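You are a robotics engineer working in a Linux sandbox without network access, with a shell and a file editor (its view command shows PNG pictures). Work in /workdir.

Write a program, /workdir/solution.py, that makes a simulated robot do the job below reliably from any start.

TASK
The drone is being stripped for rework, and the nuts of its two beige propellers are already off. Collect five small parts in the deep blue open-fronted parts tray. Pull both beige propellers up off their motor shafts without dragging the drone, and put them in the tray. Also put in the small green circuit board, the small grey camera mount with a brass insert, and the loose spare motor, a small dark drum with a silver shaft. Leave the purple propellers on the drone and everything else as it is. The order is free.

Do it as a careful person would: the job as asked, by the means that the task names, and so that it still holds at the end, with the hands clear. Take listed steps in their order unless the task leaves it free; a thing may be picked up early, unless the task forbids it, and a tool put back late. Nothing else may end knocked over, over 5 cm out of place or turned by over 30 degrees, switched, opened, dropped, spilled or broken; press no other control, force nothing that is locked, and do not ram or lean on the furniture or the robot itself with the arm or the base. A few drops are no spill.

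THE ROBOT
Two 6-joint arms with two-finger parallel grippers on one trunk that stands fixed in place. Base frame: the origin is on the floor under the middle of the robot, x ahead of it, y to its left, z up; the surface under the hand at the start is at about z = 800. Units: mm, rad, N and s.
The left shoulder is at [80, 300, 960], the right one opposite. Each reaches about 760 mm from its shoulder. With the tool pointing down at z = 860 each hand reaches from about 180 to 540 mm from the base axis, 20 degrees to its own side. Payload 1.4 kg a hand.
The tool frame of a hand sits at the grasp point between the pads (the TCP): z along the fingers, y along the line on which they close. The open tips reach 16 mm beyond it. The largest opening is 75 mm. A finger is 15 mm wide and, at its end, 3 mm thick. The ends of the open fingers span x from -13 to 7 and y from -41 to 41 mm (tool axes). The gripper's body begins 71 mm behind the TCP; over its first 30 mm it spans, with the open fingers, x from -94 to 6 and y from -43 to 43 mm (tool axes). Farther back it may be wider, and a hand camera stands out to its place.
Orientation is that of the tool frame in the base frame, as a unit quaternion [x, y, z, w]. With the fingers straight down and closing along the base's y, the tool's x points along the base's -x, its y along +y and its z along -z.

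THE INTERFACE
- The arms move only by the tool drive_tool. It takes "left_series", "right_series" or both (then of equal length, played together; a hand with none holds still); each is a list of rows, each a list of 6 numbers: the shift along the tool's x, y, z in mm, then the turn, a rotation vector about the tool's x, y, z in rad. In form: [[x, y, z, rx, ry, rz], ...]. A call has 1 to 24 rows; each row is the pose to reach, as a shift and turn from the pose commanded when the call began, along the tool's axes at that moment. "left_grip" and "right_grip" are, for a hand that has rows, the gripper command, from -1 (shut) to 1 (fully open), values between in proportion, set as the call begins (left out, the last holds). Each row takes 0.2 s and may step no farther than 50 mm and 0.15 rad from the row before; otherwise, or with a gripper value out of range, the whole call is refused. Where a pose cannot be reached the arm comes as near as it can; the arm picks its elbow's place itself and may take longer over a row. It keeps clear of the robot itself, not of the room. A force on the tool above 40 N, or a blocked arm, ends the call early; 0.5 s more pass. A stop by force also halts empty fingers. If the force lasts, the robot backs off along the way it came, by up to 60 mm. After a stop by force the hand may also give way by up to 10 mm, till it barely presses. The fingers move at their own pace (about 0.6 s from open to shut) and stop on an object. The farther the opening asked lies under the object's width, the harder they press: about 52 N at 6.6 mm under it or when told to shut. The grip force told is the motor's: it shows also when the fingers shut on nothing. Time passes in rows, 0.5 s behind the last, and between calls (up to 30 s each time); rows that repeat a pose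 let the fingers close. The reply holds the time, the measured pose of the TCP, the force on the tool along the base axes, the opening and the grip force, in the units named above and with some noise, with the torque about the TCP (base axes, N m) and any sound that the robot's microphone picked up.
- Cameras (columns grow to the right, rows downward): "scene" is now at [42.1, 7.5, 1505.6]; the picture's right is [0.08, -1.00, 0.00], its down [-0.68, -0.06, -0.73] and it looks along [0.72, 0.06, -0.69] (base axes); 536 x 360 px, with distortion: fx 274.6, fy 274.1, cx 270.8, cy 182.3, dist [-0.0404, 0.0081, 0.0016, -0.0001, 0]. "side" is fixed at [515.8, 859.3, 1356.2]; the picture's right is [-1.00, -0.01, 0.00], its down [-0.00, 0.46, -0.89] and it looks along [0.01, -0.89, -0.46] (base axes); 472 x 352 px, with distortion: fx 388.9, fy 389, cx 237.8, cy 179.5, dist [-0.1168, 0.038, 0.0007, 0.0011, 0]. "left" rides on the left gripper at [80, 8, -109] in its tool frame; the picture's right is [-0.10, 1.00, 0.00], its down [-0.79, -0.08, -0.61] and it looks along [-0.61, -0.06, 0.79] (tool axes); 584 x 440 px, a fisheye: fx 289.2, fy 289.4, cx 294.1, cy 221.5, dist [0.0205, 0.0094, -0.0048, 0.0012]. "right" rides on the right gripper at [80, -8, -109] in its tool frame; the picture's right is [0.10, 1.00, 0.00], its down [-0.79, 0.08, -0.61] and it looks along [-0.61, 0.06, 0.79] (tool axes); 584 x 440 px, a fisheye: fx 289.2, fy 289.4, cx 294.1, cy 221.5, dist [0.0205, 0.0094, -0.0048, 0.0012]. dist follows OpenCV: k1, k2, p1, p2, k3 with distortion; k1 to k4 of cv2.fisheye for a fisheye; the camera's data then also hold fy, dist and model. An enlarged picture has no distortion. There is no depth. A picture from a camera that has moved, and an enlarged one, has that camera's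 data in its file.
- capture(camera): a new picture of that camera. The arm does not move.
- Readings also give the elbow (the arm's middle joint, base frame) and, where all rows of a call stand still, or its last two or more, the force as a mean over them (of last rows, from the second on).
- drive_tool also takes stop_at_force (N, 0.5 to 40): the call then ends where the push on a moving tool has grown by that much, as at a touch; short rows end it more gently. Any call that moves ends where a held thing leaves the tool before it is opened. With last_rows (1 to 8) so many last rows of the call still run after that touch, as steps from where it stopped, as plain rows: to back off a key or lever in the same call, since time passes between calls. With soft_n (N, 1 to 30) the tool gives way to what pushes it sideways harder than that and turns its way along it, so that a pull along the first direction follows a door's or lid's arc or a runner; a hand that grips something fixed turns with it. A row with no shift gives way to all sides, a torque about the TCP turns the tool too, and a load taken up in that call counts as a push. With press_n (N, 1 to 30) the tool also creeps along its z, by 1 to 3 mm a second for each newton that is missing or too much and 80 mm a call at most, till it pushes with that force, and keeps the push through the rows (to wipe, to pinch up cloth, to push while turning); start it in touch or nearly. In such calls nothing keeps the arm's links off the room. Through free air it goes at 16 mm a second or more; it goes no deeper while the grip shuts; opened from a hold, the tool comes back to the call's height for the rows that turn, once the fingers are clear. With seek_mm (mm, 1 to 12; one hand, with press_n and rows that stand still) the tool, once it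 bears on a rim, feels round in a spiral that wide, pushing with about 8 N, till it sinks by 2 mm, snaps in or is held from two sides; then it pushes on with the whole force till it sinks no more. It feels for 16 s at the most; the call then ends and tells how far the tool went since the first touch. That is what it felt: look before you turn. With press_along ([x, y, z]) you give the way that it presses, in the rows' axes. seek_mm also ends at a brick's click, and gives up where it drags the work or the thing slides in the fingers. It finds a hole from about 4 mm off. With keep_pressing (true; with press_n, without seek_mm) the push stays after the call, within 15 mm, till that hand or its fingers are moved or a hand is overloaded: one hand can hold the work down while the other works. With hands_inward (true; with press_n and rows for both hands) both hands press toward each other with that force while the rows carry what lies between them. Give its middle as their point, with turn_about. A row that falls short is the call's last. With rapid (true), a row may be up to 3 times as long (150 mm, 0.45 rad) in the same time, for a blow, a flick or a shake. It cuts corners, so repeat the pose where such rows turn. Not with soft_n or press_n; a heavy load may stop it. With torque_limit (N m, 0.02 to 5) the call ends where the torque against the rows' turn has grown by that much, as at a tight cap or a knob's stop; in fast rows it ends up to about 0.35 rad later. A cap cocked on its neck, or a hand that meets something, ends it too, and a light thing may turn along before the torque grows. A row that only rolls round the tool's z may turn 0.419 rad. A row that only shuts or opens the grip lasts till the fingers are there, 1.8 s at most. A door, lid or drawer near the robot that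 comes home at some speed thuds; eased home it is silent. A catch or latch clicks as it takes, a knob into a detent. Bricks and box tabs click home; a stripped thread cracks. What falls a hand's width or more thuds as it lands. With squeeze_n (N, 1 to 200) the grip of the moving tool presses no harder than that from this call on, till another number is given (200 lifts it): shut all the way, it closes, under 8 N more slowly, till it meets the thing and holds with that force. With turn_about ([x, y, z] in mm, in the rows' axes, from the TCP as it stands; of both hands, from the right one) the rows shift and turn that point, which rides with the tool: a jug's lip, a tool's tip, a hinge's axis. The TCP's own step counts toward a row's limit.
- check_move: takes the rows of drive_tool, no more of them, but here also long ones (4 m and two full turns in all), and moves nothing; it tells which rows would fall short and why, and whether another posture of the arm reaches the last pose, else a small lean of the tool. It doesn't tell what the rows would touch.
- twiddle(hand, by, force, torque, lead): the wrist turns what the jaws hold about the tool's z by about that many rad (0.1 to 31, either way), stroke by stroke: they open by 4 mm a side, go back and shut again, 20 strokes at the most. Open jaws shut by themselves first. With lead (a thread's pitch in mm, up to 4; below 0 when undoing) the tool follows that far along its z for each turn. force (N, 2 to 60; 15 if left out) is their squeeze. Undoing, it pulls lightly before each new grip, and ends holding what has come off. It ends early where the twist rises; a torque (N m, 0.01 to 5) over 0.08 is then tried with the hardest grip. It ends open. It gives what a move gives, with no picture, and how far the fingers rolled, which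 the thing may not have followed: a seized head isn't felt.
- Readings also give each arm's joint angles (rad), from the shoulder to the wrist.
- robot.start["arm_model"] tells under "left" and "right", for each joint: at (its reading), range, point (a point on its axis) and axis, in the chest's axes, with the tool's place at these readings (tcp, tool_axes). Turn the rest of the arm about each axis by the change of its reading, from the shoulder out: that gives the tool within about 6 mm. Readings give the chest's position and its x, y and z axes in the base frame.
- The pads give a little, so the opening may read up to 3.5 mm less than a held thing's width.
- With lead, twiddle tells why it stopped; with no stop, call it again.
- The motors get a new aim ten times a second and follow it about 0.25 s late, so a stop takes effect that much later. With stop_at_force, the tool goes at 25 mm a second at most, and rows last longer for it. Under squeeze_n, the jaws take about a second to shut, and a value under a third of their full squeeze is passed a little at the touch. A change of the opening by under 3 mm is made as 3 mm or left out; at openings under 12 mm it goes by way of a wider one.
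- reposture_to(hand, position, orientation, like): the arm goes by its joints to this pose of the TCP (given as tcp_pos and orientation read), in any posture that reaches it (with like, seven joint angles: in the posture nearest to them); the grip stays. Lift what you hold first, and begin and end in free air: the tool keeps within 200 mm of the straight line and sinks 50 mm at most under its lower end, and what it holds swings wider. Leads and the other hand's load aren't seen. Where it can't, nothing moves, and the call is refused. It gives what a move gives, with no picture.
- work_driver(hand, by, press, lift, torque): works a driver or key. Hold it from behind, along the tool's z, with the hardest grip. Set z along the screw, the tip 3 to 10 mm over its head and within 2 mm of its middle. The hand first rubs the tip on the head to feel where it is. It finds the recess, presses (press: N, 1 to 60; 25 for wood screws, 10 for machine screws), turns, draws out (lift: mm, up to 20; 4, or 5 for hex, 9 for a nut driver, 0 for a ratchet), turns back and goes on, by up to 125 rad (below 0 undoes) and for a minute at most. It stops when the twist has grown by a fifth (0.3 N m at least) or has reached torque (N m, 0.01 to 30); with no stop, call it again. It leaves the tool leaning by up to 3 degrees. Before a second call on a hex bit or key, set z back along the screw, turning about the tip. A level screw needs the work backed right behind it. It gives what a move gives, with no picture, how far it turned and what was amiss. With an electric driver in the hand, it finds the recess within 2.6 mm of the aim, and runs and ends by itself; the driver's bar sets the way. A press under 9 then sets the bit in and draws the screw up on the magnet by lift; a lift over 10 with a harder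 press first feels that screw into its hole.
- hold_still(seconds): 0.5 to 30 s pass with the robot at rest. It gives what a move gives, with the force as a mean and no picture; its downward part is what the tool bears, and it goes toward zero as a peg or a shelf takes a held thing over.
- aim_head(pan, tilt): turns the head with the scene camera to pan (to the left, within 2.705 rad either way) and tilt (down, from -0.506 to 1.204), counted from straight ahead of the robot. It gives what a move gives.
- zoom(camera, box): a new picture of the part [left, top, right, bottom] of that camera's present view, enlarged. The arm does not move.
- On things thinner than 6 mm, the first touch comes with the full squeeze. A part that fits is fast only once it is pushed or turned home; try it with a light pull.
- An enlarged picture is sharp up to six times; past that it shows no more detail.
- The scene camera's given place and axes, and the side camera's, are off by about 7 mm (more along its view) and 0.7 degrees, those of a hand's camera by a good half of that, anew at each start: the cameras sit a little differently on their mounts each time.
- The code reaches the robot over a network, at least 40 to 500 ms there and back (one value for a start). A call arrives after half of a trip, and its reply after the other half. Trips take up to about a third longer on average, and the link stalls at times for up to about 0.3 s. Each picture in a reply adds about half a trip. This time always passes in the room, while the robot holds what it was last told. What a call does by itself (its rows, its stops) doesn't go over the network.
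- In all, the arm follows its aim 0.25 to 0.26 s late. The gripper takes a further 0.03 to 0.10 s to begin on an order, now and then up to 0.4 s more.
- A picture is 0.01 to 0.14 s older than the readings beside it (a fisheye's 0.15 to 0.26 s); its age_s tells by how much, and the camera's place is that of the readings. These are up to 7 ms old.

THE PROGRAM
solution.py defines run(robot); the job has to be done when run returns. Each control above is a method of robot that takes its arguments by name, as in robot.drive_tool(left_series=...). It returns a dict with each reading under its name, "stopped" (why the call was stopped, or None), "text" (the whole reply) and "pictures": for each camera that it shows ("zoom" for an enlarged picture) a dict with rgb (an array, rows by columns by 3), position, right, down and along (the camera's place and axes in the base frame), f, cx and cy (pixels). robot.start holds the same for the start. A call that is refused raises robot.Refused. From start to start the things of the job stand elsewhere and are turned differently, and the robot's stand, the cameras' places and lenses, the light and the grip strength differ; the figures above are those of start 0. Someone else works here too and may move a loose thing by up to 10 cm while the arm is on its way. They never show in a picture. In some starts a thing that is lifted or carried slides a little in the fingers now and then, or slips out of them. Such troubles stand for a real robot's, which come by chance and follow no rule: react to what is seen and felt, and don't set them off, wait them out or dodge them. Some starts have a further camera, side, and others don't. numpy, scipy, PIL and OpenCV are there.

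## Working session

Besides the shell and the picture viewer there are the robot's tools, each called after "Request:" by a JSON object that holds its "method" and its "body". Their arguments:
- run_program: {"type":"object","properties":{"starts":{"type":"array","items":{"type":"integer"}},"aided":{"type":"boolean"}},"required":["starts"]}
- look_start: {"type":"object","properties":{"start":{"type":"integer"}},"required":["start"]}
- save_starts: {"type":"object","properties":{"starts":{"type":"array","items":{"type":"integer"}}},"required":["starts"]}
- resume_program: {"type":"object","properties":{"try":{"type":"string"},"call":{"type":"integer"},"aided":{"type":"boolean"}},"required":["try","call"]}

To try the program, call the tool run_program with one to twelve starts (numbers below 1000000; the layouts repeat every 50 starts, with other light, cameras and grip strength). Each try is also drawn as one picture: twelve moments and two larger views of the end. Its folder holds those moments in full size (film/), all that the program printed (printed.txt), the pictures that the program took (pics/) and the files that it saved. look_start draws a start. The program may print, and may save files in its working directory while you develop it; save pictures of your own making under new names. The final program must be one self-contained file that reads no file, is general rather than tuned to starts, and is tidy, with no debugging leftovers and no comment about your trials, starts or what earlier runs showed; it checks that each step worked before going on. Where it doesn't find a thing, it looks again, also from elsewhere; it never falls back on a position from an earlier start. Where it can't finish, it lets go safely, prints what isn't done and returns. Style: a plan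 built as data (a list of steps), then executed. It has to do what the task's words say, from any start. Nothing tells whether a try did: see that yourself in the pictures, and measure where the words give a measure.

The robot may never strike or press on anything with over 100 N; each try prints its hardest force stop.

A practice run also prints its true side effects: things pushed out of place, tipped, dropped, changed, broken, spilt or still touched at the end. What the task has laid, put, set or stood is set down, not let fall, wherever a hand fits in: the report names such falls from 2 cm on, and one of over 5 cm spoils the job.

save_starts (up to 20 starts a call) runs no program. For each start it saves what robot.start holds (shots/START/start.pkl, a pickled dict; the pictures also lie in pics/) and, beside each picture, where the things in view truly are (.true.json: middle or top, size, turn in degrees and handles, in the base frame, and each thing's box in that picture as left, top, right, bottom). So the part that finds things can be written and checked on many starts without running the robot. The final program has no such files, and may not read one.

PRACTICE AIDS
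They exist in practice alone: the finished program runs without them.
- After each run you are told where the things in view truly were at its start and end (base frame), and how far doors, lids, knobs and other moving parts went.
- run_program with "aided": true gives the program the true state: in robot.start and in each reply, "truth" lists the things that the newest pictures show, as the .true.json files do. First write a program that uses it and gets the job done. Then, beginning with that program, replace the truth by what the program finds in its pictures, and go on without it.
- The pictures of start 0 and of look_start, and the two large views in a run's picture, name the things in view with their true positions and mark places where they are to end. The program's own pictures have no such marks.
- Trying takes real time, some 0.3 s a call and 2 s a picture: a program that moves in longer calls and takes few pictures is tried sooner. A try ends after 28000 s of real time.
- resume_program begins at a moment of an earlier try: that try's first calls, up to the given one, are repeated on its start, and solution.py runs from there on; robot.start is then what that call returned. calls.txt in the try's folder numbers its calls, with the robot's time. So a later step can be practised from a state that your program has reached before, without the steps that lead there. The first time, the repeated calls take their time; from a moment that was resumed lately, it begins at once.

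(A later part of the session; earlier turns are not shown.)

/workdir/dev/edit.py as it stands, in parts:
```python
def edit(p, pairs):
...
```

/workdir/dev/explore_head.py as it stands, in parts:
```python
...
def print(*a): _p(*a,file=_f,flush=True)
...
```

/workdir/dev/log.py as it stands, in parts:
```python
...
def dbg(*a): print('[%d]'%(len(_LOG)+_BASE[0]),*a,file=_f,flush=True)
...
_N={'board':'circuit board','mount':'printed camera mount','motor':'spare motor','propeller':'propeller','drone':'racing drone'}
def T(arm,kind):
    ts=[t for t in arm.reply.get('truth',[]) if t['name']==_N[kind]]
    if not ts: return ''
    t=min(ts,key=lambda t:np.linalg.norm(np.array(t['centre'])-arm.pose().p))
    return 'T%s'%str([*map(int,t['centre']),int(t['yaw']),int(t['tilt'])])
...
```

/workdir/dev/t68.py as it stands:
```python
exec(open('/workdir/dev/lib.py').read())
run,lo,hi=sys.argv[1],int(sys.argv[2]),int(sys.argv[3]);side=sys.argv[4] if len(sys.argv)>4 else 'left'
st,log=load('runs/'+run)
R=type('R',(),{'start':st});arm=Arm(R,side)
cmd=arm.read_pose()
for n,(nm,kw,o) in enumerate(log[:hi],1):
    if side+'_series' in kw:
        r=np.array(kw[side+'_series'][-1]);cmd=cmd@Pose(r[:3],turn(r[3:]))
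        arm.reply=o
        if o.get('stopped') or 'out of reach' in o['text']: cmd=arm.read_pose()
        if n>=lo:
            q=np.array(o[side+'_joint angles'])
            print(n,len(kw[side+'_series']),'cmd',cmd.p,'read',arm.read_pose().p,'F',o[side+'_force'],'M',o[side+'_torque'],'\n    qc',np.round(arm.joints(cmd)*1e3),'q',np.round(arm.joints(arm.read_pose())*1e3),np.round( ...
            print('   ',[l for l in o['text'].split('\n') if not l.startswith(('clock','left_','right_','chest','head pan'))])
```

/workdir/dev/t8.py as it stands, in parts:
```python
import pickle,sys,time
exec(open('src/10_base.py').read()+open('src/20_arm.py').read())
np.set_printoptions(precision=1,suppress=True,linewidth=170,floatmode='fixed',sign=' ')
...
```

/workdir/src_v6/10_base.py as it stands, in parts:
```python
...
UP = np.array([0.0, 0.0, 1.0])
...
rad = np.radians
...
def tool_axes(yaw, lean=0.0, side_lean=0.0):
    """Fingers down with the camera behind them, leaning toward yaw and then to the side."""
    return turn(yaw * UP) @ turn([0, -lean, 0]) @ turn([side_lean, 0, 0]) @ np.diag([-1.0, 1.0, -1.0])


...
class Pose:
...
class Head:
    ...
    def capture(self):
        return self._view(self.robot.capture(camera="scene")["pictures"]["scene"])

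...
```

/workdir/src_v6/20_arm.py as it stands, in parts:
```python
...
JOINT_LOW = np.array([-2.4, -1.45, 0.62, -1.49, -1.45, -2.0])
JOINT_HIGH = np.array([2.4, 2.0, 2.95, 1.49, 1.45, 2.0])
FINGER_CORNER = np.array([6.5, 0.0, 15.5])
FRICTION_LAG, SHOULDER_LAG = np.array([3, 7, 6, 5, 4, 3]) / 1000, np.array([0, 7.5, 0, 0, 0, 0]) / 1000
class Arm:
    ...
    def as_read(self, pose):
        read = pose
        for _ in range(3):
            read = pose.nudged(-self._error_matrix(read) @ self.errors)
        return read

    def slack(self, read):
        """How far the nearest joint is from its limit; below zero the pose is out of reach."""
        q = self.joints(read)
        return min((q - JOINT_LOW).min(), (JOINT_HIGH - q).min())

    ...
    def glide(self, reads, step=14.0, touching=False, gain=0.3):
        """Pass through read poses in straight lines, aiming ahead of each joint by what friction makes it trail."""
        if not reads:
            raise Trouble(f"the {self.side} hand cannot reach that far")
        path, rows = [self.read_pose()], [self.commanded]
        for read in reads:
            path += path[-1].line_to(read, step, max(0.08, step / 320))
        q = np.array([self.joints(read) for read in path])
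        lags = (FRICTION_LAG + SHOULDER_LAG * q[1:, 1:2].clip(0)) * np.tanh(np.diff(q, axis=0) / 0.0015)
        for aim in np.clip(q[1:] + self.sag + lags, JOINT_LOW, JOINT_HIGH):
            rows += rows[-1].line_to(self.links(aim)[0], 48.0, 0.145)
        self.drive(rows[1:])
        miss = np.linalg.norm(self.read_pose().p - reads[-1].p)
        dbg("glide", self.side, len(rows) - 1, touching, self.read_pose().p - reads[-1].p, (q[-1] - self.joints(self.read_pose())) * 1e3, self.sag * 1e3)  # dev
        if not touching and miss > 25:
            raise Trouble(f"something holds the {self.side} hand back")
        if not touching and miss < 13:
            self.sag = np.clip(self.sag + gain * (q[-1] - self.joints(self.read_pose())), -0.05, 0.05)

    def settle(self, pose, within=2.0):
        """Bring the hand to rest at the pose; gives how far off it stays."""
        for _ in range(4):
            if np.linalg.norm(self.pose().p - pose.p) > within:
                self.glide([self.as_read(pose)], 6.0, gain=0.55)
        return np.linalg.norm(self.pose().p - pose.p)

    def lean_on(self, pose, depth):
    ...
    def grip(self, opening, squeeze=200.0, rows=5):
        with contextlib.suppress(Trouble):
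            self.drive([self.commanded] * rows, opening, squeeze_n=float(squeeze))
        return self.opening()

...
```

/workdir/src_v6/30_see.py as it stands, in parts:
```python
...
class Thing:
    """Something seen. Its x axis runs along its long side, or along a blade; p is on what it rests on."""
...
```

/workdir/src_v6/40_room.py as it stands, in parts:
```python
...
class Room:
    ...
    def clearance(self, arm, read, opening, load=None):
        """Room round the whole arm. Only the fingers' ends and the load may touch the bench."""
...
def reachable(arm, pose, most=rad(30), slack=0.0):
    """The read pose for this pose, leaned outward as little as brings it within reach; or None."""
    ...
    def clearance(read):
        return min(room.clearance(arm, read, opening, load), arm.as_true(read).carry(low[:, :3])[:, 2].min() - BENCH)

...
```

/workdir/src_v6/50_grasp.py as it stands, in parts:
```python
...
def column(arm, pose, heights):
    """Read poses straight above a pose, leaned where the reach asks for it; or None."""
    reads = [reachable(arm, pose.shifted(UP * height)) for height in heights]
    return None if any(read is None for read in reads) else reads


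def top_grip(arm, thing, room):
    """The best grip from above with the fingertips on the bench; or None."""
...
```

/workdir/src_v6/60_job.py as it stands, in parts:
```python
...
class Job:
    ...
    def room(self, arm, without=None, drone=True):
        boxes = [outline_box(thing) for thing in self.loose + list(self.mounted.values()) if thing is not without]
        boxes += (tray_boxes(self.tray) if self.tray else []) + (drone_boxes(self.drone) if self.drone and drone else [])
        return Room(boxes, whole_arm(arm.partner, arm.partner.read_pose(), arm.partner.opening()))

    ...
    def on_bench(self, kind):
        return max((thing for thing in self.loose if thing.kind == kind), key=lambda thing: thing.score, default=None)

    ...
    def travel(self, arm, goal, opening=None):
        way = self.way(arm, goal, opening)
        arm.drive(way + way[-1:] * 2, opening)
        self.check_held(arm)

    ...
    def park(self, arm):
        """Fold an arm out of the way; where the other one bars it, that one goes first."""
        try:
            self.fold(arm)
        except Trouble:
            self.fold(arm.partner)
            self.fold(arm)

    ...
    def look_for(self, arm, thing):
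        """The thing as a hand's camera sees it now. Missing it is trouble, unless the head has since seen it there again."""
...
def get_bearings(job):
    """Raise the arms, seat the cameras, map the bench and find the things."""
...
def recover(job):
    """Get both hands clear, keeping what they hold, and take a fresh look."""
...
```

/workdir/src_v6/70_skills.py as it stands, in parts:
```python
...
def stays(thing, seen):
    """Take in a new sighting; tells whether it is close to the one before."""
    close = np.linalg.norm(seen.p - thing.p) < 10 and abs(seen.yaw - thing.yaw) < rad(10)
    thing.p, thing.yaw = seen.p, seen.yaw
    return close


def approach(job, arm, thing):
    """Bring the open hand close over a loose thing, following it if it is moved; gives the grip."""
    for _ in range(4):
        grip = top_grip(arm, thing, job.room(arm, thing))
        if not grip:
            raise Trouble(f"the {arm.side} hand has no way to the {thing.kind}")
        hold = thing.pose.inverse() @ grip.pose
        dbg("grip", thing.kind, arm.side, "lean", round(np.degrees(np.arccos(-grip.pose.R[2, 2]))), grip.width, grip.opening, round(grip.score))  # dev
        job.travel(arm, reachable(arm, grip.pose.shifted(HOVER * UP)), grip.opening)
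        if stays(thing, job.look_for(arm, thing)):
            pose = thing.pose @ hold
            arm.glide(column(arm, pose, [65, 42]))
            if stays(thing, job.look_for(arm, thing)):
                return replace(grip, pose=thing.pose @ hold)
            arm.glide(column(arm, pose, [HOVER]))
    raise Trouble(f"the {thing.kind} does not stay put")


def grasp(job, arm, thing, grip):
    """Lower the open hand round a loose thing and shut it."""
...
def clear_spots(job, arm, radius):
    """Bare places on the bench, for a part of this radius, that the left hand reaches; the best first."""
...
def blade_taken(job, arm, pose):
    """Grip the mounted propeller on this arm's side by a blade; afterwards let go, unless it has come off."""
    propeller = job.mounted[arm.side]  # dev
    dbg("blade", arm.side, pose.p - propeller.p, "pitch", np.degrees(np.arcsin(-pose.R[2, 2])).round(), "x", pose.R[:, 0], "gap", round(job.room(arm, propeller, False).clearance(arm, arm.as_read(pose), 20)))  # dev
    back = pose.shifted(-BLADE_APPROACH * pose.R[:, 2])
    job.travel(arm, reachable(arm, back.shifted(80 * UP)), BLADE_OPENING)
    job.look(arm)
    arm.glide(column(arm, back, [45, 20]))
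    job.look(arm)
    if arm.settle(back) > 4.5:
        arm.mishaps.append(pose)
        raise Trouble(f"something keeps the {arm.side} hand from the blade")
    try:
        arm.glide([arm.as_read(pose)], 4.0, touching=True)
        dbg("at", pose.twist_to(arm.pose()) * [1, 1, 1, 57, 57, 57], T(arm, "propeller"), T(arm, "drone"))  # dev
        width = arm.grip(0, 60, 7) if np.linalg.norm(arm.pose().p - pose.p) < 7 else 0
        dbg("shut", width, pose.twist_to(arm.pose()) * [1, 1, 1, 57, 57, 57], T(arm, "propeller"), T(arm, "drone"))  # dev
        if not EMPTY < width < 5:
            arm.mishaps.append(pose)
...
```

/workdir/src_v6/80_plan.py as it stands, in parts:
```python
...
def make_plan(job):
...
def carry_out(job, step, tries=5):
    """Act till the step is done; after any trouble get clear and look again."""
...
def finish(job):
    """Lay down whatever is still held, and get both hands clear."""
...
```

```bash
cd /workdir && cat src/40_room.py && cat dev/x_drop.py && cat dev/log.py | head -80
```

```text
# ---------------------------------------------------------------- keeping clear of things

FOREARM_EDGES = np.array([(x - 60.0, y, z, 22.0) for x in (-26, 26) for y in (-26, 26) for z in range(0, 220, 24)])


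def spaced(low, high, gap=14.0):
    return np.linspace(low, high, int(np.ceil((high - low) / gap)) + 1)


@functools.lru_cache(maxsize=None)
def hand_shape(opening, sign):
    """Balls (x, y, z, radius) in the tool's frame: the fingers' ends, and the rest of the hand."""
    sections = ((16, -5, 2), (8, -13, 3.5), (0, -20, 5), (-12, -31, 7.5),
                (-28, -45, 14), (-42, -62, 20), (-55, -97, 28), (-71, -97, 32))
    fingers = np.array([(x, side * (opening / 2 + out), z, 0.0) for z, back, thick in sections for side in (-1, 1)
                        for x in spaced(back, 7) for out in (0, thick)])
    body = [(x, y, z, 0) for z in (-75, -95) for x in spaced(-97, 7) for y in spaced(-45, 45) if abs(y) == 45 or x in (-97, 7)]
    body += [(-85, y, -102, 12) for y in (-10, 10)] + [(-44, 0, z, 30) for z in (-115, -145)]
    body += [(x, 0.1 * sign * x, -122, 9) for x in range(-6, 80, 12)] + [(85, 8 * sign, -117, 19)]
    ends = fingers[:, 2] > -20
    return fingers[ends], np.vstack([fingers[~ends], body])


def as_balls(points):
    return np.c_[points, np.zeros(len(points))]


def carried(pose, balls):
    return np.c_[pose.carry(balls[:, :3]), balls[:, 3]]


def gap_between(balls, others):
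    """For each ball, the gap to the nearest of the others."""
    return (cdist(balls[:, :3], others[:, :3]) - others[:, 3]).min(1) - balls[:, 3]


def arm_shape(arm, read):
    """Balls round the square forearm and the wrist."""
    q = arm.joints(read) + arm.errors[:6]
    _, points, axes = arm.links(q)
    forearm = Pose(points[2], turn(q[0] * UP) @ turn([0, q[1] + q[2], 0]))
    wrist = np.c_[[points[3], points[4], points[4] - 60 * axes[4]], [40.0, 37.0, 37.0]]
    return np.vstack([carried(forearm, FOREARM_EDGES), wrist]) + np.r_[arm.errors[6:9], 0]


def whole_arm(arm, read, opening):
    """Balls that the other arm keeps clear of."""
    hand = np.vstack(hand_shape(round(opening), arm.sign))
    return np.vstack([carried(arm.as_true(read), hand[::-2]), arm_shape(arm, read)]) + [0, 0, 0, 8]


def box(frame, x_range, y_range, top):
    """An upright box, given along a thing's axes."""
    middle = frame.pose.carry([np.mean(x_range), np.mean(y_range), 0])
    return [middle[0], middle[1], frame.yaw, np.ptp(x_range) / 2, np.ptp(y_range) / 2, top]


def tray_boxes(tray):
    x, y, rim = TRAY_LENGTH / 2, TRAY_WIDTH / 2, BENCH + TRAY_HEIGHT
    sides = [box(tray, along, np.multiply(across, side), rim) for side in (-1, 1)
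             for along, across in (((-x, x), (y - 3, y + 2)), ((x - 5, x), (y - 11, y)))]
    return sides + [box(tray, (-x, 20 - x), (-y, y), rim), box(tray, (x - 10, x), (-y, y), BENCH + TRAY_FRONT + 3)]


def drone_boxes(drone):
    """The drone, its mat and the cluttered back of the bench; the origin is midway between the front motors."""
    motors = [box(drone, (-14, 14), (y - 14, y + 14), BENCH + 54) for y in (-MOTOR_SPACING / 2, MOTOR_SPACING / 2)]
    return motors + [box(drone, x, y, BENCH + top) for x, y, top in (
        ((-90, 400), (-900, 900), 12), ((-28, 200), (-115, 115), 26), ((-15, 200), (-20, 20), 60),
        ((10, 200), (-25, 25), 102), ((70, 210), (-160, 160), 58), ((-10, 400), (240, 900), 85),
        ((-90, 400), (440, 900), 50), ((-90, 400), (-900, -320), 85))]


class Room:
    """Upright boxes, and the balls of the other arm, that an arm keeps clear of."""

    def __init__(self, boxes=(), balls=None, trunk=True):
        self.boxes = np.array([[0, 0, 0, 185, 420, BENCH + 100]] * trunk + list(boxes), float)
        self.balls = balls

    def gaps(self, balls):
        x, y, yaw, half_x, half_y, top = self.boxes.T[:, :, None]
        dx, dy = balls[:, 0] - x, balls[:, 1] - y
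        out = np.array([abs(dx * np.cos(yaw) + dy * np.sin(yaw)) - half_x,
                        abs(dy * np.cos(yaw) - dx * np.sin(yaw)) - half_y, balls[:, 2] - top])
        gaps = (np.linalg.norm(np.maximum(out, 0), axis=0) + np.minimum(out.max(0), 0)).min(0)
        if self.balls is not None:
            return np.minimum(gaps - balls[:, 3], gap_between(balls, self.balls))
        return gaps - balls[:, 3]

    def in_sight(self, eye, points):
        lines = points + (eye - points) * np.linspace(0.1, 1, 50)[:, None, None]
        return self.gaps(as_balls(lines.reshape(-1, 3))).min() > 2

    def clearance(self, arm, read, opening, load=None):
        """Room round the whole arm. Only the fingers' ends and the load may touch the bench."""
        pose = arm.as_true(read)
        ends, rest = hand_shape(round(opening), arm.sign)
        low = carried(pose, ends if load is None else np.vstack([ends, load]))
        high = np.vstack([carried(pose, rest), arm_shape(arm, read)])
        return min(self.gaps(np.vstack([low, high])).min(), (high[:, 2] - high[:, 3]).min() - BENCH)


def reachable(arm, pose, most=rad(30), slack=0.0):
    """The read pose for this pose, leaned outward as little as brings it within reach; or None."""
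    axis = np.cross(unit((pose.p - arm.root) * [1, 1, 0]), UP)
    read = arm.as_read(pose)
    for lean in np.arange(0, most + 1e-6, rad(1.5)):
        leaned = read.nudged(np.r_[0, 0, 0, axis * lean])
        if arm.slack(leaned) > slack:
            return leaned
    return None


def free_way(arm, start, goal, room, opening, load=None):
    """Read poses from one read pose to another, arched over whatever is in the way; or None."""
    first, last = np.clip(arm.joints(start), JOINT_LOW, JOINT_HIGH), arm.joints(goal)
    ends = hand_shape(round(opening), arm.sign)[0]
    low = ends if load is None else np.vstack([ends, load])

    def clearance(read):
        return min(room.clearance(arm, read, opening, load), arm.as_true(read).carry(low[:, :3])[:, 2].min() - BENCH)

    t = np.linspace(0, 1, 41)
    wanted = np.minimum(30, np.minimum(clearance(start) - 4 + 80 * t, clearance(goal) - 4 + 80 * (1 - t)))
    best, least = None, 15.0
    for arch, wait in itertools.product((0, 0.1, 0.2, 0.32, 0.45, 0.6), (0, 0.2)):
        progress = np.clip((t - wait) / (1 - 2 * wait), 0, 1)
        path = first + (last - first) * progress[:, None]
        path[:, 1] -= arch * np.minimum(1, 5 * np.minimum(t, 1 - t))
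        reads = [arm.links(q)[0] for q in path]
        lack = (wanted - list(map(clearance, reads)))[1:].max()
        if lack < least:
            best, least = reads, lack
        if lack <= 0:
            break
    return best and thinned(start, best)


def run(robot):
    job = Job(robot)
    get_bearings(job)
    rng = np.random.default_rng(int(abs(job.tray.p[0] * 100)))
    for kind in ("motor", "mount", "board"):
        try:
            thing = on_bench(job, kind)
            arm = job.left if top_grip(job.left, thing, job.room(job.left, thing)) else job.right
            job.park(arm.partner)
            grasp(job, arm, thing, approach(job, arm, thing))
            spots = clear_spots(job, arm, 45)
            spot = spots[rng.integers(min(6, len(spots)))]
            yaw = np.arctan2(*(spot - arm.root)[1::-1])
            for lean in (75, 65, 55, 45, 30):
                goal = reachable(arm, Pose(spot + 140 * UP, tool_axes(yaw, rad(lean), rad(rng.uniform(-20, 20)))), 0)
                if goal and job.room(arm).clearance(arm, goal, 60, job.held[arm.side].load) > 15:
                    break
            job.travel(arm, goal)
            arm.grip(70)
            del job.held[arm.side]
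            job.loose.append(Thing(kind, spot))
            dbg("DROPPED", kind, lean, spot, T(arm, kind))
        except Exception as e:
            dbg("EXC", repr(e))
    for arm in job.arms:
        job.rise(arm)
    job.survey()
    truth = robot.capture(camera="scene")["truth"]
    for kind in ("motor", "mount", "board"):
        for t in truth:
            if t["name"] == _N[kind]:
                dbg("TRUE", kind, t["centre"], t["yaw"], t["tilt"])
                thing = Thing("motor", np.r_[t["centre"][:2], BENCH])
                job.loose = []
                try:
                    arm = job.left if top_grip(job.left, thing, job.room(job.left, thing)) else job.right
                    grip = top_grip(arm, thing, job.room(arm, thing))
                    job.park(arm.partner)
                    job.travel(arm, reachable(arm, grip.pose.shifted(HOVER * UP)), 75)
                    job.look(arm)
                    checkpoint(job, "look_%d.pkl" % len(_LOG))
                    arm.glide(column(arm, grip.pose, [65, 48]))
                    job.look(arm)
                    checkpoint(job, "look_%d.pkl" % len(_LOG))
                except Exception as e:
                    dbg("EXC", repr(e))
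    for arm in job.arms:
        job.rise(arm)


# ---- development only
import pickle,time,traceback
np.set_printoptions(precision=1,suppress=True,linewidth=190)
_f=open("out.txt","w")
def dbg(*a): print('[%d]'%(len(_LOG)+_BASE[0]),*a,file=_f,flush=True)
_LOG=[];LIMIT=[900,45];_T0=time.time()
class Logged:
    def __init__(s,r): s._r=r;s.start=r.start;s.Refused=r.Refused
    def __getattr__(s,name):
        def f(**kw):
            if len(_LOG)>LIMIT[0] or time.time()-_T0>LIMIT[1]*60: raise SystemExit('dev limit')
            o=getattr(s._r,name)(**kw);_LOG.append((name,kw,o))
            if o.get('stopped'): dbg('STOPPED',o['stopped'])
            for l in o.get('text','').split('\n'):
                if not any(l.startswith(x) for x in('clock','left_','right_','chest','head pan','taken','left joints allow','right joints allow')) and 'times; it has' not in l: dbg('TEXT',l)
            return o
        return f
_run=run
def run(robot):
    try: _run(Logged(robot))
    except SystemExit: dbg('DEV LIMIT')
    except Exception: dbg(traceback.format_exc());raise
    finally: pickle.dump((robot.start,_LOG),open('log.pkl','wb'))
_N={'board':'circuit board','mount':'printed camera mount','motor':'spare motor','propeller':'propeller','drone':'racing drone'}
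def T(arm,kind):
    ts=[t for t in arm.reply.get('truth',[]) if t['name']==_N[kind]]
    if not ts: return ''
    t=min(ts,key=lambda t:np.linalg.norm(np.array(t['centre'])-arm.pose().p))
    return 'T%s'%str([*map(int,t['centre']),int(t['yaw']),int(t['tilt'])])
_OWN={'Job','Arm','Head','BenchMap','View','Pose','Thing','Held','Heap','Grip','BareBench'}
def checkpoint(job,name=None):
    class P(pickle.Pickler):
        def persistent_id(s,o):
            if o is getattr(job,'first_views',0): return 'None_'
            if o is job.robot: return 'robot'
            if isinstance(o,type) and o.__name__ in _OWN: return o.__name__
    if job.map:
        with open(name or 'ck_%d.pkl'%(len(_LOG)+_BASE[0]),'wb') as f: P(f,2).dump(job)
_BASE=[0]
RESUME=None
def resumed(job): return restore(job.robot,RESUME) if RESUME else job
def restore(robot,path):
    class U(pickle.Unpickler):
        def persistent_load(s,n): return robot if n=='robot' else None if n=='None_' else globals()[n]
    _BASE[0]=int(path[:-4].split('_')[-1])
    return U(open(path,'rb')).load()
```

```bash
cd /workdir && python3 dev/t68.py 033_start73 19 27 | cut -c1-220; python3 dev/t68.py 033_start73 40 47 | cut -c1-220; grep -h "^\[[0-9]*\] grip" runs/03[0-3]*/out.txt | awk '{print $3,$4,$6}' | sort | uniq -c
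```

```text
19 21 cmd [479.3  57.  906.7] read [479.3  55.8 911.1] F [-0.3, -0.2, 1.2] M [0.0, 0.06, -0.06] 
    qc [-513.  964.  686. 1321.  -30. -249.] q [-513.  959.  678. 1325.  -22. -245.] [ 513.  956.    0.  682. 1323. 1593.  246.]
    ["left joints allow a turn about the tool's z of: [2.269, -1.745]"]
21 5 cmd [490.3  75.5 852.8] read [490.7  73.9 857.2] F [-9.5, 3.6, -1.5] M [0.02, -0.05, 0.07] 
    qc [-472. 1065.  712. 1258.  -24. -191.] q [-473. 1056.  712. 1258.  -21. -193.] [ 473. 1052.    0.  717. 1257. 1592.  192.]
    ["left joints allow a turn about the tool's z of: [2.269, -1.92]"]
23 4 cmd [493.7  76.  835.8] read [494.9  74.6 841.2] F [-1.1, -0.8, 0.6] M [0.03, 0.06, 0.03] 
    qc [-468. 1092.  728. 1219.  -24. -188.] q [-468. 1090.  711. 1230.  -21. -190.] [ 469. 1086.    0.  717. 1227. 1593.  190.]
    ["left joints allow a turn about the tool's z of: [2.269, -1.92]"]
24 8 cmd [441.2 102.9 762.9] read [482.5  81.6 819. ] F [4.3, -2.6, 18.4] M [-0.1, -0.33, -0.1] 
    qc [-470. 1332.  620. 1420.  -31. -190.] q [-471. 1216.  565. 1363.  -33. -188.] [ 471. 1215.    0.  567. 1363. 1604.  188.]
    ["left joints allow a turn about the tool's z of: [2.269, -1.92]"]
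25 2 cmd [482.2  82.2 815.7] read [487.9  78.1 820.9] F [6.9, -2.9, 3.2] M [0.04, -0.05, -0.05] 
    qc [-471. 1217.  576. 1354.  -34. -187.] q [-472. 1189.  604. 1314.  -31. -188.] [ 473. 1185.    0.  611. 1311. 1602.  190.]
    ["left joints allow a turn about the tool's z of: [2.269, -1.92]"]
26 8 cmd [482.2  82.2 815.7] read [482.2  80.6 819.6] F [0.7, -0.6, 2.8] M [0.03, -0.02, 0.03] 
    qc [-471. 1217.  576. 1354.  -34. -187.] q [-472. 1203.  588. 1348.  -28. -187.] [ 471. 1197.    0.  599. 1342. 1600.  187.]
    ["left joints allow a turn about the tool's z of: [2.269, -1.92]"]
27 5 cmd [482.2  82.2 815.7] read [483.   81.  819.8] F [1.2, -1.0, 2.3] M [-0.01, -0.01, 0.04] 
    qc [-471. 1217.  576. 1354.  -34. -187.] q [-471. 1210.  572. 1357.  -30. -186.] [ 471. 1208.    0.  578. 1354. 1600.  187.]
    ["left joints allow a turn about the tool's z of: [2.269, -1.92]"]
41 5 cmd [523.6  61.8 857.4] read [525.1  61.1 868. ] F [-2.0, 1.0, 1.5] M [0.0, 0.07, -0.04] 
    qc [-531.  985.  857. 1045. -346. -717.] q [-528.  963.  858. 1045. -338. -711.] [ 529.  963.    0.  857. 1047. 1911.  712.]
    ["left joints allow a turn about the tool's z of: [2.793, -1.222]"]
43 6 cmd [518.   63.3 814.4] read [520.8  62.6 822.5] F [-4.6, 3.5, 2.1] M [0.05, 0.08, 0.02] 
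    qc [-535. 1015.  969.  929. -350. -720.] q [-532. 1000.  966.  930. -347. -720.] [ 532. 1000.    0.  967.  930. 1916.  719.]
    ["left joints allow a turn about the tool's z of: [2.793, -1.222]"]
44 4 cmd [517.3  62.8 795.2] read [520.   62.5 813.1] F [3.4, -2.3, 7.2] M [-0.37, -0.09, -0.03] 
    qc [-536. 1031. 1018.  862. -350. -719.] q [-532. 1004.  997.  894. -345. -721.] [ 532. 1004.    0.  995.  897. 1916.  721.]
    ["left joints allow a turn about the tool's z of: [2.793, -1.222]"]
45 1 cmd [519.   63.  807.9] read [520.6  63.8 814.1] F [6.5, -4.0, 0.6] M [0.03, 0.04, 0.06] 
    qc [-534. 1014.  999.  890. -349. -722.] q [-530. 1006.  989.  902. -345. -719.] [ 531. 1005.    0.  988.  902. 1916.  719.]
    ["left joints allow a turn about the tool's z of: [2.793, -1.222]"]
46 8 cmd [519.   63.  807.9] read [521.2  62.4 813.6] F [-4.8, 2.3, 1.2] M [-0.06, -0.05, 0.02] 
    qc [-534. 1014.  999.  890. -349. -722.] q [-531. 1010.  985.  901. -345. -720.] [ 532. 1007.    0.  986.  901. 1918.  719.]
    ["left joints allow a turn about the tool's z of: [2.793, -1.222]"]
47 20 cmd [543.3 108.7 893.4] read [543.5 108.8 897.7] F [2.0, -1.4, 0.3] M [0.1, 0.07, 0.05] 
    qc [-271. 1013.  682. 1260.  553. 1057.] q [-274. 1007.  675. 1265.  541. 1047.] [  274.  1011.     0.   668.  1271.  1030. -1049.]
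    ["left joints allow a turn about the tool's z of: [0.873, -0.349]"]
     17 board left 0
      7 board left 14
      4 board left 21
      4 board left 28
      3 board left 35
      1 board left 42
      1 board left 7
      1 board right 42
     12 motor left 0
      3 motor left 14
      2 motor left 21
      9 motor left 28
      5 motor left 42
      5 motor left 7
      1 motor right 21
      5 mount left 0
      6 mount left 14
      6 mount left 21
      3 mount left 28
      1 mount left 35
      6 mount left 42
      8 mount left 7
      3 mount right 0
      3 mount right 14
      2 mount right 21
      1 propeller left 28
     48 propeller left 35
      1 propeller right 35
```

```bash
cd /workdir && grep -n -B14 -A3 "something keeps" runs/033_start59/out.txt | cut -c1-200; grep -c "something keeps" runs/03*/out.txt runs/02[5-9]*/out.txt | grep -v ":0"; grep -B8 -A6 "not where it was" runs/033_start115/out.txt | cut -c1-250
```

```text
179-[184] glide right 4 True [ 1.   0.  11.9] [ 5.4 16.3 -1.9 13.3 22.4 -0. ] [  2.   -0.9   0.8 -12.8   5.5   3.9]
180-[184] pressed 0.1 [ 1.2 -0.  -1.1  0.6 -1.6  0.8] [-0.5  0.9 -0. ] [ 0.8  0.4 -0.4]
181-[184] holding [-9.3, -2.2, 6.4] T[718, -74, 853, 116, 0]
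182-[184] blade left [-26.9  34.7   6.8] pitch 22.0 x [-0.4  0.9 -0. ] gap 30
183-[186] fix left [-0.9 -0.  -1.7 -0.2  0.3 -0.3] 204
184-[187] glide left 5 False [-0.8 -0.9 -0.5] [  1.4   7.3 -16.1  13.9  -4.6   1.8] [-2.1  2.5 -3.7 -2.3 -1.6 -0.2]
185-[188] fix left [ 0.3  0.7  1.6  0.2 -0.2  0.2] 112
186-[189] glide left 4 False [-0.7  0.5 -2.3] [ 0.  -2.8 -0.8 -3.7 -0.4  1.6] [-1.6  4.7 -8.5  1.9 -2.9  0.3]
187-[190] glide left 1 False [ 1.4 -1.   3.3] [ 0.1 -1.2 12.9 -5.8  1.4 -4.2] [-1.6  3.1 -8.9 -0.2 -3.2  1.2]
188-[191] glide left 1 False [ 1.  -0.9  1.7] [ 0.1  0.5  3.2  4.8 -0.2 -1.4] [-1.6  2.5 -1.8 -3.4 -2.4 -1.1]
189-[192] glide left 1 False [-2.1  1.7 -3.8] [  0.1  -2.5  -3.8 -13.3   0.6   2.2] [-1.5  2.7 -0.1 -0.8 -2.5 -1.9]
190-[193] glide right 2 True [-0.1 -0.7 -1.5] [ 1.7 -5.  -1.5  8.7  2.2 -1.7] [  2.   -0.9   0.8 -12.8   5.5   3.9]
191-[194] glide right 7 False [ 1.3 -0.  -2.7] [-0.7 -9.   0.8 10.8 -3.8 -1.8] [  2.   -0.9   0.8 -12.8   5.5   3.9]
192-[194] released T[718, -73, 853, 116, 0]
193:[194] TROUBLE something keeps the left hand from the blade
194-[207] survey [409.1 238.7 800. ] 183.0 0.97 ('propeller', array([661.3,  16.4, 838.5]), 2, 0.66)
195-[207] STEP pull the left beige propeller off 374.9
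196-[216] survey [409.2 238.8 800. ] 183.0 0.97 ('propeller', array([661.3,  16.4, 838.5]), 2, 0.66)
runs/033_start59/out.txt:1
runs/027_start53/out.txt:2
[34] shows 1.0 0.94 0.17
[34] STEP put the camera mount in the tray 76.4
[34] grip mount left lean 42 44.0 74.0 15
[36] fix left [-1.   5.  -3.1  1.2  0.2 -0.1] 305
[36] seen mount (array([ 1.9, -0.7,  0. ]), 1, 1.53)
[37] glide left 4 False [0.8 0.4 2.2] [ -1.6  -2.   13.3 -11.4  -2.8  -8.5] [ 1.8 -1.1 -4.   2.6  2.7  2.1]
[38] fix left [ 0.5  1.1 -0.1 -0.   0.1  0. ] 133
[38] seen mount None
[38] TROUBLE the mount is not where it was
[49] survey [466.5 420.4 800. ] 107.0 0.98 ('mount', array([563.3, -40.6, 800. ]), 93, 1.86) ('board', array([604.6, 137.2, 800. ]), 165, 0.56) ('propeller', array([751.6, 111.6, 838.5]), 4, 0.63) ('propeller', array([744.7, -69.8, 838.5]), 33, 0.82)
[49] STEP put the camera mount in the tray 95.0
[49] grip mount left lean 42 44.0 74.0 15
[52] fix left [-0.7 -0.5 -0.2  0.  -0.2 -0. ] 282
[52] seen mount (array([1.7, 0.7, 0. ]), 2, 1.6)
[53] glide left 5 False [-1.4  2.1 -5.6] [ -0.7  -3.  -11.9   4.    1.1  -3.3] [ 1.3 -1.7 -0.1 -0.8  1.9 -0.5]
```

```bash
cd /workdir && cat src/30_see.py
```

```text
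# ---------------------------------------------------------------- finding things

BLADE_PITCH, HUB_HEIGHT = rad(22), 7.0
MOUNTED_LEVEL, BELL_LEVEL, MOTOR_SPACING = BENCH + 42.0, BENCH + 38.0, 181.0
BENCH_EDGE, FELT_EDGE = -375.0, -90.0  # ahead of the drone's front motors
DRUM_RADIUS, DRUM_HEIGHT = 14.0, 19.0
TRAY_LENGTH, TRAY_WIDTH, TRAY_HEIGHT, TRAY_FRONT, TRAY_FLOOR = 235.0, 146.0, 125.0, 64.0, 4.0
THIRDS = np.arange(3) * 2 * np.pi / 3
RING = np.array([heading(a) for a in rad(np.arange(0, 360, 10))])


@dataclass
class Thing:
    """Something seen. Its x axis runs along its long side, or along a blade; p is on what it rests on."""
    kind: str
    p: np.ndarray
    yaw: float = 0.0
    score: float = 0.0
    toppled: bool = False

    @property
    def pose(self):
        return Pose(self.p, turn(self.yaw * UP))

    @property
    def part(self):
        return TOPPLED if self.toppled else PARTS[self.kind]


def around(point, radius):
    return (point[0] - radius, point[0] + radius), (point[1] - radius, point[1] + radius)


def peaks(score, least, apart):
    """Local maxima of a score picture, the best first."""
    tops = np.argwhere((score >= cv2.dilate(score, np.ones((apart, apart)))) & (score > least))
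    return sorted(map(tuple, tops), key=lambda at: -score[at])


def disc(radius):
    return cv2.getStructuringElement(cv2.MORPH_ELLIPSE, (2 * radius + 1, 2 * radius + 1))


def outlines(mask):
    return cv2.findContours(mask.astype(np.uint8), cv2.RETR_EXTERNAL, cv2.CHAIN_APPROX_NONE)[0]


def without_holes(mask):
    return cv2.drawContours(mask.astype(np.uint8), outlines(mask), -1, 1, cv2.FILLED)


def rectangles(mask, seen, grid, least_area):
    """Middle, heading of the long side, both sides' lengths and the filled share of each blob wholly in sight."""
    cell = grid[1, 0, 0] - grid[0, 0, 0]
    hidden = cv2.dilate(np.pad(~seen[1:-1, 1:-1], 1, constant_values=True).astype(np.uint8), disc(1)) > 0
    for contour in outlines(mask):
        columns, rows = contour[:, 0].T
        area = cv2.contourArea(contour) * cell ** 2
        if area > least_area and not hidden[rows, columns].any():
            middle, sides, angle = cv2.minAreaRect(grid[rows, columns, :2].astype(np.float32))
            yield (np.r_[middle, BENCH], rad(angle + 90 * (sides[0] < sides[1])),
                   np.sort(sides)[::-1] + cell, area / np.prod(sides))


def find_boards(view, area):
    grid = level_grid(*area, BENCH + 1.5, 0.8)
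    rgb, seen = view.sample(view.rgb, grid)
    r, g, b = np.moveaxis(blur(rgb, 0.7), -1, 0)
    green = (g > 1.15 * r + 4) & (g > 1.1 * b + 3)
    mask = cv2.morphologyEx((green & seen).astype(np.uint8), cv2.MORPH_CLOSE, disc(6))
    return [Thing("board", middle, yaw, filled - abs(sides - 36).sum() / 20)
            for middle, yaw, sides, filled in rectangles(mask, seen, grid, 700) if abs(sides - 36).max() < 7]


def find_mounts(view, area):
    """Pale grey plates of the mount's size; one that shows a brass insert scores higher."""
    grid = level_grid(*area, BENCH + 2.5, 0.8)
    rgb, seen = view.sample(view.rgb, grid)
    rgb = blur(rgb, 0.7)
    pale = np.log(rgb.min(-1) + 10)
    brass = (rgb[..., 0] > 1.35 * rgb[..., 2] + 10) & (rgb[..., 1] > 1.12 * rgb[..., 2] + 5)
    grey = seen & ((rgb.min(-1) > 0.7 * rgb.max(-1)) | brass)
    found = []
    for level in np.log([140, 110, 85, 65, 50]):
        mask = cv2.morphologyEx((grey & ((pale > level) | brass)).astype(np.uint8), cv2.MORPH_OPEN, disc(3))
        plate = cv2.morphologyEx(without_holes(cv2.morphologyEx(mask, cv2.MORPH_CLOSE, disc(3))), cv2.MORPH_OPEN, disc(10))
        for middle, yaw, sides, filled in rectangles(plate, seen, grid, 900):
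            if 41 < sides[0] < 55 and 29 < sides[1] < 42 and filled > 0.78:
                i, j = np.round((middle - grid[0, 0])[:2] / 0.8).astype(int)
                insert = brass[max(i - 34, 0):i + 35, max(j - 34, 0):j + 35].sum()
                found.append(Thing("mount", middle, yaw, filled - abs(sides - [44.5, 32.5]).sum() / 15 + (6 < insert < 260)))
    return distinct(found, 20)


def distinct(things, apart):
    kept = []
    for thing in sorted(things, key=lambda t: -t.score):
        if all(np.linalg.norm(thing.p - other.p) > apart for other in kept):
            kept.append(thing)
    return kept


def find_motors(view, area, level=BENCH + DRUM_HEIGHT):
    """Upright motors: a round spoked top at that level over a dark drum, with a bright shaft."""
    grid = level_grid(*area, level, 1.0)
    light, red = np.log(view.rgb.mean(-1) + 10), np.log(view.rgb[..., 0] + 10.0)
    flat, seen = view.sample(light, grid)
    inner, outer = (np.pad(disc(r), 18 - r).astype(np.float32) for r in (13, 18))
    rough = cv2.filter2D(flat, -1, inner / inner.sum() - (outer - inner) / (outer - inner).sum())
    rough[cv2.erode(seen.astype(np.uint8), disc(16)) == 0] = 0
    shifts, found = level_grid((-6, 6.1), (-6, 6.1), 0, 0.5).reshape(-1, 1, 3), []
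    for at in peaks(rough, 0.2, 15)[:60]:
        rim, outside = (view.sample(light, grid[at] + shifts + radius * RING)[0] for radius in (13.0, 15.3))
        edge = np.clip(rim - outside, -0.3, 0.9).mean(1)
        top = grid[at] + shifts[edge.argmax(), 0]
        facing = RING[RING @ unit((view.pose.p - top) * [1, 1, 0]) > 0.55]
        drum = np.median(view.sample(red, top + DRUM_RADIUS * facing - UP * np.arange(5.0, 13)[:, None, None])[0])
        dark = min(drum, np.median(outside[edge.argmax()]))
        spokes = view.sample(light, top + RING * np.arange(6.0, 11)[:, None, None])[0]
        colour = view.sample(view.rgb, top + RING * np.arange(6.0, 14)[:, None, None])[0].mean((0, 1))
        shaft = view.sample(light, top + 1.5 * RING[::6] + UP * np.arange(7.0, 13)[:, None, None])[0].max(1).mean()
        score = min(edge.max() / 0.45, (spokes.mean() - dark) / 0.5, spokes.std() / 0.27, (shaft - dark) / 0.8)
        if score > 0.7 and colour.min() > 0.72 * colour.max():
            found.append(Thing("motor", top - UP * DRUM_HEIGHT, 0.0, score))
    return distinct(found, 20)


def paleness(view):
    return np.log(view.rgb[..., :2].min(-1) + 25.0)


def fit_propeller(view, centre, yaw):
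    """Refine a propeller's hub and heading from the middle lines of its blades; or None."""
    pale, across, radii = paleness(view), np.arange(-13, 13.1, 0.5), np.arange(24.0, 57, 2)
    for _ in range(3):
        rows, misses = [], []
        for angle in yaw + THIRDS:
            along, side = heading(angle), heading(angle + np.pi / 2)
            strip, _ = view.sample(pale, centre + radii[:, None, None] * along + across[None, :, None] * side)
            for radius, line in zip(radii, strip):
                top = 18 + line[18:-18].argmax()
                floors = np.percentile(line[:top], 15), np.percentile(line[top:], 15)
                low, high = (np.flatnonzero(line < (line[top] + floor) / 2) for floor in floors)
                if line[top] - max(floors) > 0.12 and (low < top).any() and (high > top).any():
                    rows.append([side[0], side[1], radius])
                    misses.append((across[low[low < top].max()] + across[high[high > top].min()]) / 2)
        if len(rows) < 25:
            return None
        rows, misses = np.array(rows), np.array(misses)
        fit = least_squares(lambda s: np.r_[rows @ s - misses, 0.2 * s[:2]], np.zeros(3), loss="soft_l1", f_scale=0.5)
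        centre, yaw = centre + [fit.x[0], fit.x[1], 0], yaw + fit.x[2]
    return (centre, yaw) if (abs(fit.fun[:-2]) < 1.5).sum() >= 28 else None


def find_propellers(view, area, level=BENCH + HUB_HEIGHT / 2):
    """Beige three-bladed propellers lying flat at that level."""
    cell = 1.5
    grid = level_grid(*area, level, cell)
    pale, _ = view.sample(paleness(view), grid)
    offsets = level_grid((-60, 61), (-60, 61), 0, cell)
    angles = rad(np.arange(0, 360, 5))
    blades = []
    for angle in angles:
        along, across = offsets @ heading(angle), offsets @ heading(angle + np.pi / 2)
        strips = [((along > 22) & (along < 58) & (abs(across - at) < 2.2)).astype(np.float32) for at in (0, -13, 13)]
        middle, left, right = (cv2.filter2D(pale, -1, strip / strip.sum()) for strip in strips)
        blades.append(middle - np.maximum(left, right))
    scores = np.reshape(blades, (3, -1) + pale.shape).min(0)
    best, found = scores.max(0), []
    for at in peaks(best, 0.15, 21)[:12]:
        fit = fit_propeller(view, grid[at], angles[scores[:, at[0], at[1]].argmax()])
        if fit is not None:
            lines = fit[0] + np.array([heading(fit[1] + a) for a in THIRDS])[:, None] * np.arange(14.0, 40, 2)[:, None]
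            r, g, b = np.median(view.sample(view.rgb, lines)[0], axis=1).T
            if ((0.82 * r < g) & (g < 1.3 * r) & (b < 1.25 * g)).all():
                found.append(Thing("propeller", fit[0] - UP * HUB_HEIGHT / 2, fit[1], best[at]))
    return distinct(found, 25)


def footprint(view, things, spread=0):
    """True where the things show in a picture, spread by some pixels."""
    drawn = np.zeros((view.height, view.width), np.uint8)
    for thing in things:
        for pixel in view.pixels(thing.pose.carry(thing.part.shape)).astype(int):
            cv2.circle(drawn, pixel.tolist(), 4 + spread, 1, -1)
    return drawn > 0


class BareBench:
    """The first survey with the loose parts painted out; it shows what has come to lie on the bench since."""

    def __init__(self, view, parts, tray):
        self.rgb, self.hidden = view.rgb.copy(), tray_outline(view, tray) > 0
        for part in parts:
            self.rgb[footprint(view, [part], 12)] = np.median(view.rgb[footprint(view, [part], 50) & ~self.hidden], axis=0)

    def changes(self, view):
        step = blur(np.log(view.rgb + 10.0) - np.log(self.rgb + 10.0), 1.2)
        changed = (abs(step - np.median(step[::8, ::8], axis=(0, 1))).max(-1) > 0.4).astype(np.uint8)
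        return cv2.morphologyEx(cv2.morphologyEx(changed, cv2.MORPH_CLOSE, disc(3)), cv2.MORPH_OPEN, disc(3)) > 0

    def lumps(self, view, parts, tray):
        """The places of small new things that are none of these parts, such as a part that lies on its side."""
        trays = cv2.dilate((self.hidden | (tray_outline(view, tray) > 0)).astype(np.uint8), disc(7)) > 0
        rest = self.changes(view) & ~trays & ~footprint(view, parts, 16)
        _, _, stats, middles = cv2.connectedComponentsWithStats(rest.astype(np.uint8))
        return [view.on_level(middle, BENCH + 12) - 12 * UP for (*_, width, height, area), middle in zip(stats, middles)
                if area * Head.CELL ** 2 > 350 and max(width, height) * Head.CELL < 80]


def tray_faces():
    """The tray's floor and walls; its x axis points to the low front."""
    x, y = TRAY_LENGTH / 2, TRAY_WIDTH / 2
    walls = (((x, y), (-x, y), TRAY_HEIGHT), ((x, -y), (-x, -y), TRAY_HEIGHT), ((-x, y), (-x, -y), TRAY_HEIGHT),
             ((x, y), (x, -y), TRAY_FRONT), ((x, y), (x, y - 11), TRAY_HEIGHT), ((x, -y), (x, 11 - y), TRAY_HEIGHT))
    return np.array([[(x, y, 0), (-x, y, 0), (-x, -y, 0), (x, -y, 0)]] +
                    [[(*a, 0), (*b, 0), (*b, top), (*a, top)] for a, b, top in walls], float)


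def tray_outline(view, tray):
    """1 where the tray shows in a picture without distortion, or with little."""
    drawn = np.zeros((2 * view.height, 2 * view.width), np.uint8)
    for face in view.pixels(tray.pose.carry(tray_faces())):
        cv2.fillConvexPoly(drawn, np.round((np.clip(face, -2e3, 4e3) * 2 + 0.5) * 16).astype(np.int32), 255, shift=4)
    return cv2.resize(drawn, (view.width, view.height), interpolation=cv2.INTER_AREA) / np.float32(255)


def fit_tray(view, blue, start):
    """Move a tray about till its outline best covers the blue; the score is the share of pixels that agree."""
    def tray_at(x):
        return Thing("tray", np.array([x[0], x[1], BENCH]), x[2] / 100)

    first = np.r_[start.p[:2], start.yaw * 100]
    fit = minimize(lambda x: abs(tray_outline(view, tray_at(x)) - blue).sum() / (blue.sum() + 1), first, method="Nelder-Mead",
                   options=dict(initial_simplex=np.vstack([first, first + 10 * np.eye(3)]), xatol=0.2, fatol=1e-3))
    return replace(tray_at(fit.x), score=1 - fit.fun)


def find_tray(view):
    """The tray, from its deep blue in a picture that shows all of it; or None."""
    view = view.reduced(450)
    blue = cv2.morphologyEx(tray_colour(view.rgb), cv2.MORPH_OPEN, disc(1))
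    contours = outlines(blue)
    if not contours:
        return None
    blue = cv2.drawContours(np.zeros_like(blue), [max(contours, key=cv2.contourArea)], -1, 1, cv2.FILLED)
    middle = view.on_level(np.argwhere(blue).mean(0)[::-1], BENCH + TRAY_HEIGHT / 2) - UP * TRAY_HEIGHT / 2
    starts = sorted((Thing("tray", middle, yaw) for yaw in rad(np.arange(0, 180, 15))),
                    key=lambda tray: abs(tray_outline(view, tray) - blue).sum())[:2]
    tray = max((fit_tray(view, blue, replace(start, yaw=start.yaw + half)) for start in starts for half in (0, np.pi)),
               key=lambda tray: tray.score)
    return tray if tray.score > 0.85 else None
```

```bash
cd /workdir && cat > /tmp/e.py <<'EOF'
exec(open('/workdir/dev/edit.py').read())
edit('src/20_arm.py',[
("FINGER_CORNER =", "BENDING = np.array([0, -0.49, 1, -0.51, 0, 0])  # bends the elbow without turning the hand\nFINGER_CORNER ="),
("""        for aim in np.clip(q[1:] + self.sag + lags, JOINT_LOW, JOINT_HIGH):
""","""        aims = q[1:] + self.sag + lags
        aims += np.maximum(JOINT_LOW[2] - aims[:, 2:3], 0) * BENDING
        for aim in np.clip(aims, JOINT_LOW, JOINT_HIGH):
"""),
("""    def settle(self, pose, within=2.0):
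        \"\"\"Bring the hand to rest at the pose; gives how far off it stays.\"\"\"
        for _ in range(4):
            if np.linalg.norm(self.pose().p - pose.p) > within:
                self.glide([self.as_read(pose)], 6.0, gain=0.55)
        return np.linalg.norm(self.pose().p - pose.p)
""","""    def settle(self, pose):
        \"\"\"Bring the hand to rest at the pose, asking less with each go; tells whether it got there.\"\"\"
        for within in (2.0, 2.0, 2.5, 3.0, 4.0):
            if np.linalg.norm(self.pose().p - pose.p) < within:
                return True
            self.glide([self.as_read(pose)], 6.0, gain=1.1 / within)
        return np.linalg.norm(self.pose().p - pose.p) < 4.5
"""),
])
edit('src/70_skills.py',[
("    if arm.settle(back) > 4.5:\n","    if not arm.settle(back):\n"),
("""def approach(job, arm, thing):
    \"\"\"Bring the open hand close over a loose thing, following it if it is moved; gives the grip.\"\"\"
    for _ in range(4):
""","""def approach(job, arm, thing):
    \"\"\"Bring the open hand close over a loose thing, following it if it is moved; gives the grip.\"\"\"
    def still_good(hold):
        return stays(thing, job.look_for(arm, thing)) and arm.slack(arm.as_read(thing.pose @ hold)) > 0.04

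    for _ in range(4):
"""),
("""        if stays(thing, job.look_for(arm, thing)):
            pose = thing.pose @ hold
            arm.glide(column(arm, pose, [65, 42]))
            if stays(thing, job.look_for(arm, thing)):
""","""        if still_good(hold):
            pose = thing.pose @ hold
            arm.glide(column(arm, pose, [65, 42]))
            if still_good(hold):
"""),
])
EOF
python3 /tmp/e.py && cat dev/build.sh dev/final.py dev/t67.py
```

```text
#!/bin/bash
# build.sh [checkpoint [extra.py]]
cd /workdir; cat src/[1-8]*.py $2 dev/log.py > solution.py
[ -n "$1" ] && echo "RESUME='/workdir/$1'" >> solution.py
python3 -c "import ast;ast.parse(open('solution.py').read())"
"""Builds the final solution.py from src without the development lines."""
import ast,glob,re
src=''.join(open(f).read() for f in sorted(glob.glob('/workdir/src/[1-8]*.py')))
out=''.join(l for l in src.splitlines(True) if not l.rstrip().endswith('# dev'))
tree=ast.parse(out)
assert not re.search(r'\b(dbg|checkpoint|resumed|T)\(',out)
used={n.id for n in ast.walk(tree) if isinstance(n,ast.Name) and isinstance(n.ctx,ast.Load)}|{n.attr for n in ast.walk(tree) if isinstance(n,ast.Attribute) and isinstance(n.ctx,ast.Load)}
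made={n.id for n in ast.walk(tree) if isinstance(n,ast.Name) and isinstance(n.ctx,ast.Store)}|{n.attr for n in ast.walk(tree) if isinstance(n,ast.Attribute) and isinstance(n.ctx,ast.Store)}
made|={n.name for n in ast.walk(tree) if isinstance(n,(ast.FunctionDef,ast.ClassDef))}|{(a.asname or a.name) for n in ast.walk(tree) if isinstance(n,(ast.Import,ast.ImportFrom)) for a in n.names}
print('unused:',sorted(m for m in made-used if not m.startswith('_') and m!='run'))
for f in [n for n in ast.walk(tree) if isinstance(n,ast.FunctionDef)]:
    ld={n.id for n in ast.walk(f) if isinstance(n,ast.Name) and isinstance(n.ctx,ast.Load)}
    st={n.id for n in ast.walk(f) if isinstance(n,ast.Name) and isinstance(n.ctx,ast.Store)}|{a.arg for a in f.args.args}
    if st-ld-{'_','self'}: print(' unused in',f.name,st-ld-{'_'})
print(len(out.splitlines()),'lines; longest',max(map(len,out.splitlines())))
open('/workdir/solution.py','w').write(out)
exec(open('/workdir/dev/t64.py').read().split("if __name__")[0])
dbg=lambda *a:None
for k,(vs,tr) in D.items():
    job=Job(FakeRobot(0));job.head=type('H',(),{'wide':vs[0]})
    job.take_stock(vs[0]);print(k,'first',[(t.kind,round(float(t.score),2)) for t in job.loose])
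    off=None
    job.last_places={kind:p+[50,50,100] for kind,p,*_ in tr}
    t0=time.process_time();job.take_stock(vs[1]);dt=time.process_time()-t0
    for kind,p,yaw,tilt,n in tr:
        t=job.on_bench(kind)
        print('   ',kind,p,tilt,t and ((t.p-p),t.toppled,round(float(t.score),2)))
    print('    n',len(job.loose),round(dt,1))
```

```bash
cd /workdir && cat > dev/x_drop2.py <<'EOF'


def run(robot):
    job = Job(robot)
    get_bearings(job)
    rng = np.random.default_rng(int(abs(job.tray.p[0] * 100)))
    for kind in ("motor", "mount", "board"):
        try:
            thing = job.on_bench(kind)
            arm = job.left if top_grip(job.left, thing, job.room(job.left, thing)) else job.right
            job.park(arm.partner)
            grasp(job, arm, thing, approach(job, arm, thing))
            spots = clear_spots(job, arm, 45)
            spot = spots[rng.integers(min(6, len(spots)))]
            yaw = np.arctan2(*(spot - arm.root)[1::-1])
            for lean in (85, 75, 65, 55, 45, 30):
                goal = reachable(arm, Pose(spot + 120 * UP, tool_axes(yaw, rad(lean), rad(rng.uniform(-20, 20)))), 0)
                if goal and job.room(arm).clearance(arm, goal, 60, job.held[arm.side].load) > 15:
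                    break
            job.travel(arm, goal)
            arm.grip(70)
            del job.held[arm.side]
            job.last_places[kind] = arm.pose().p
            job.loose.append(Thing(kind, spot))
            dbg("DROPPED", kind, lean, spot, T(arm, kind))
        except Exception as e:
            dbg("EXC", repr(e))
    recover(job)
    for t in robot.capture(camera="scene").get("truth", []):
        if t["name"] in list(_N.values())[:3]:
            dbg("TRUE", t["name"], t["centre"], t["yaw"], t["tilt"])
    dbg("TOPPLED", [(t.kind, t.toppled) for t in job.loose])
    plan = make_plan(job)[1:4]
    for step in plan:
        carry_out(job, step)
    recover(job)
    finish(job)
    print([(step.name, step.done()) for step in plan])
EOF
dev/build.sh "" dev/x_drop2.py
```

```text
(no output)
```

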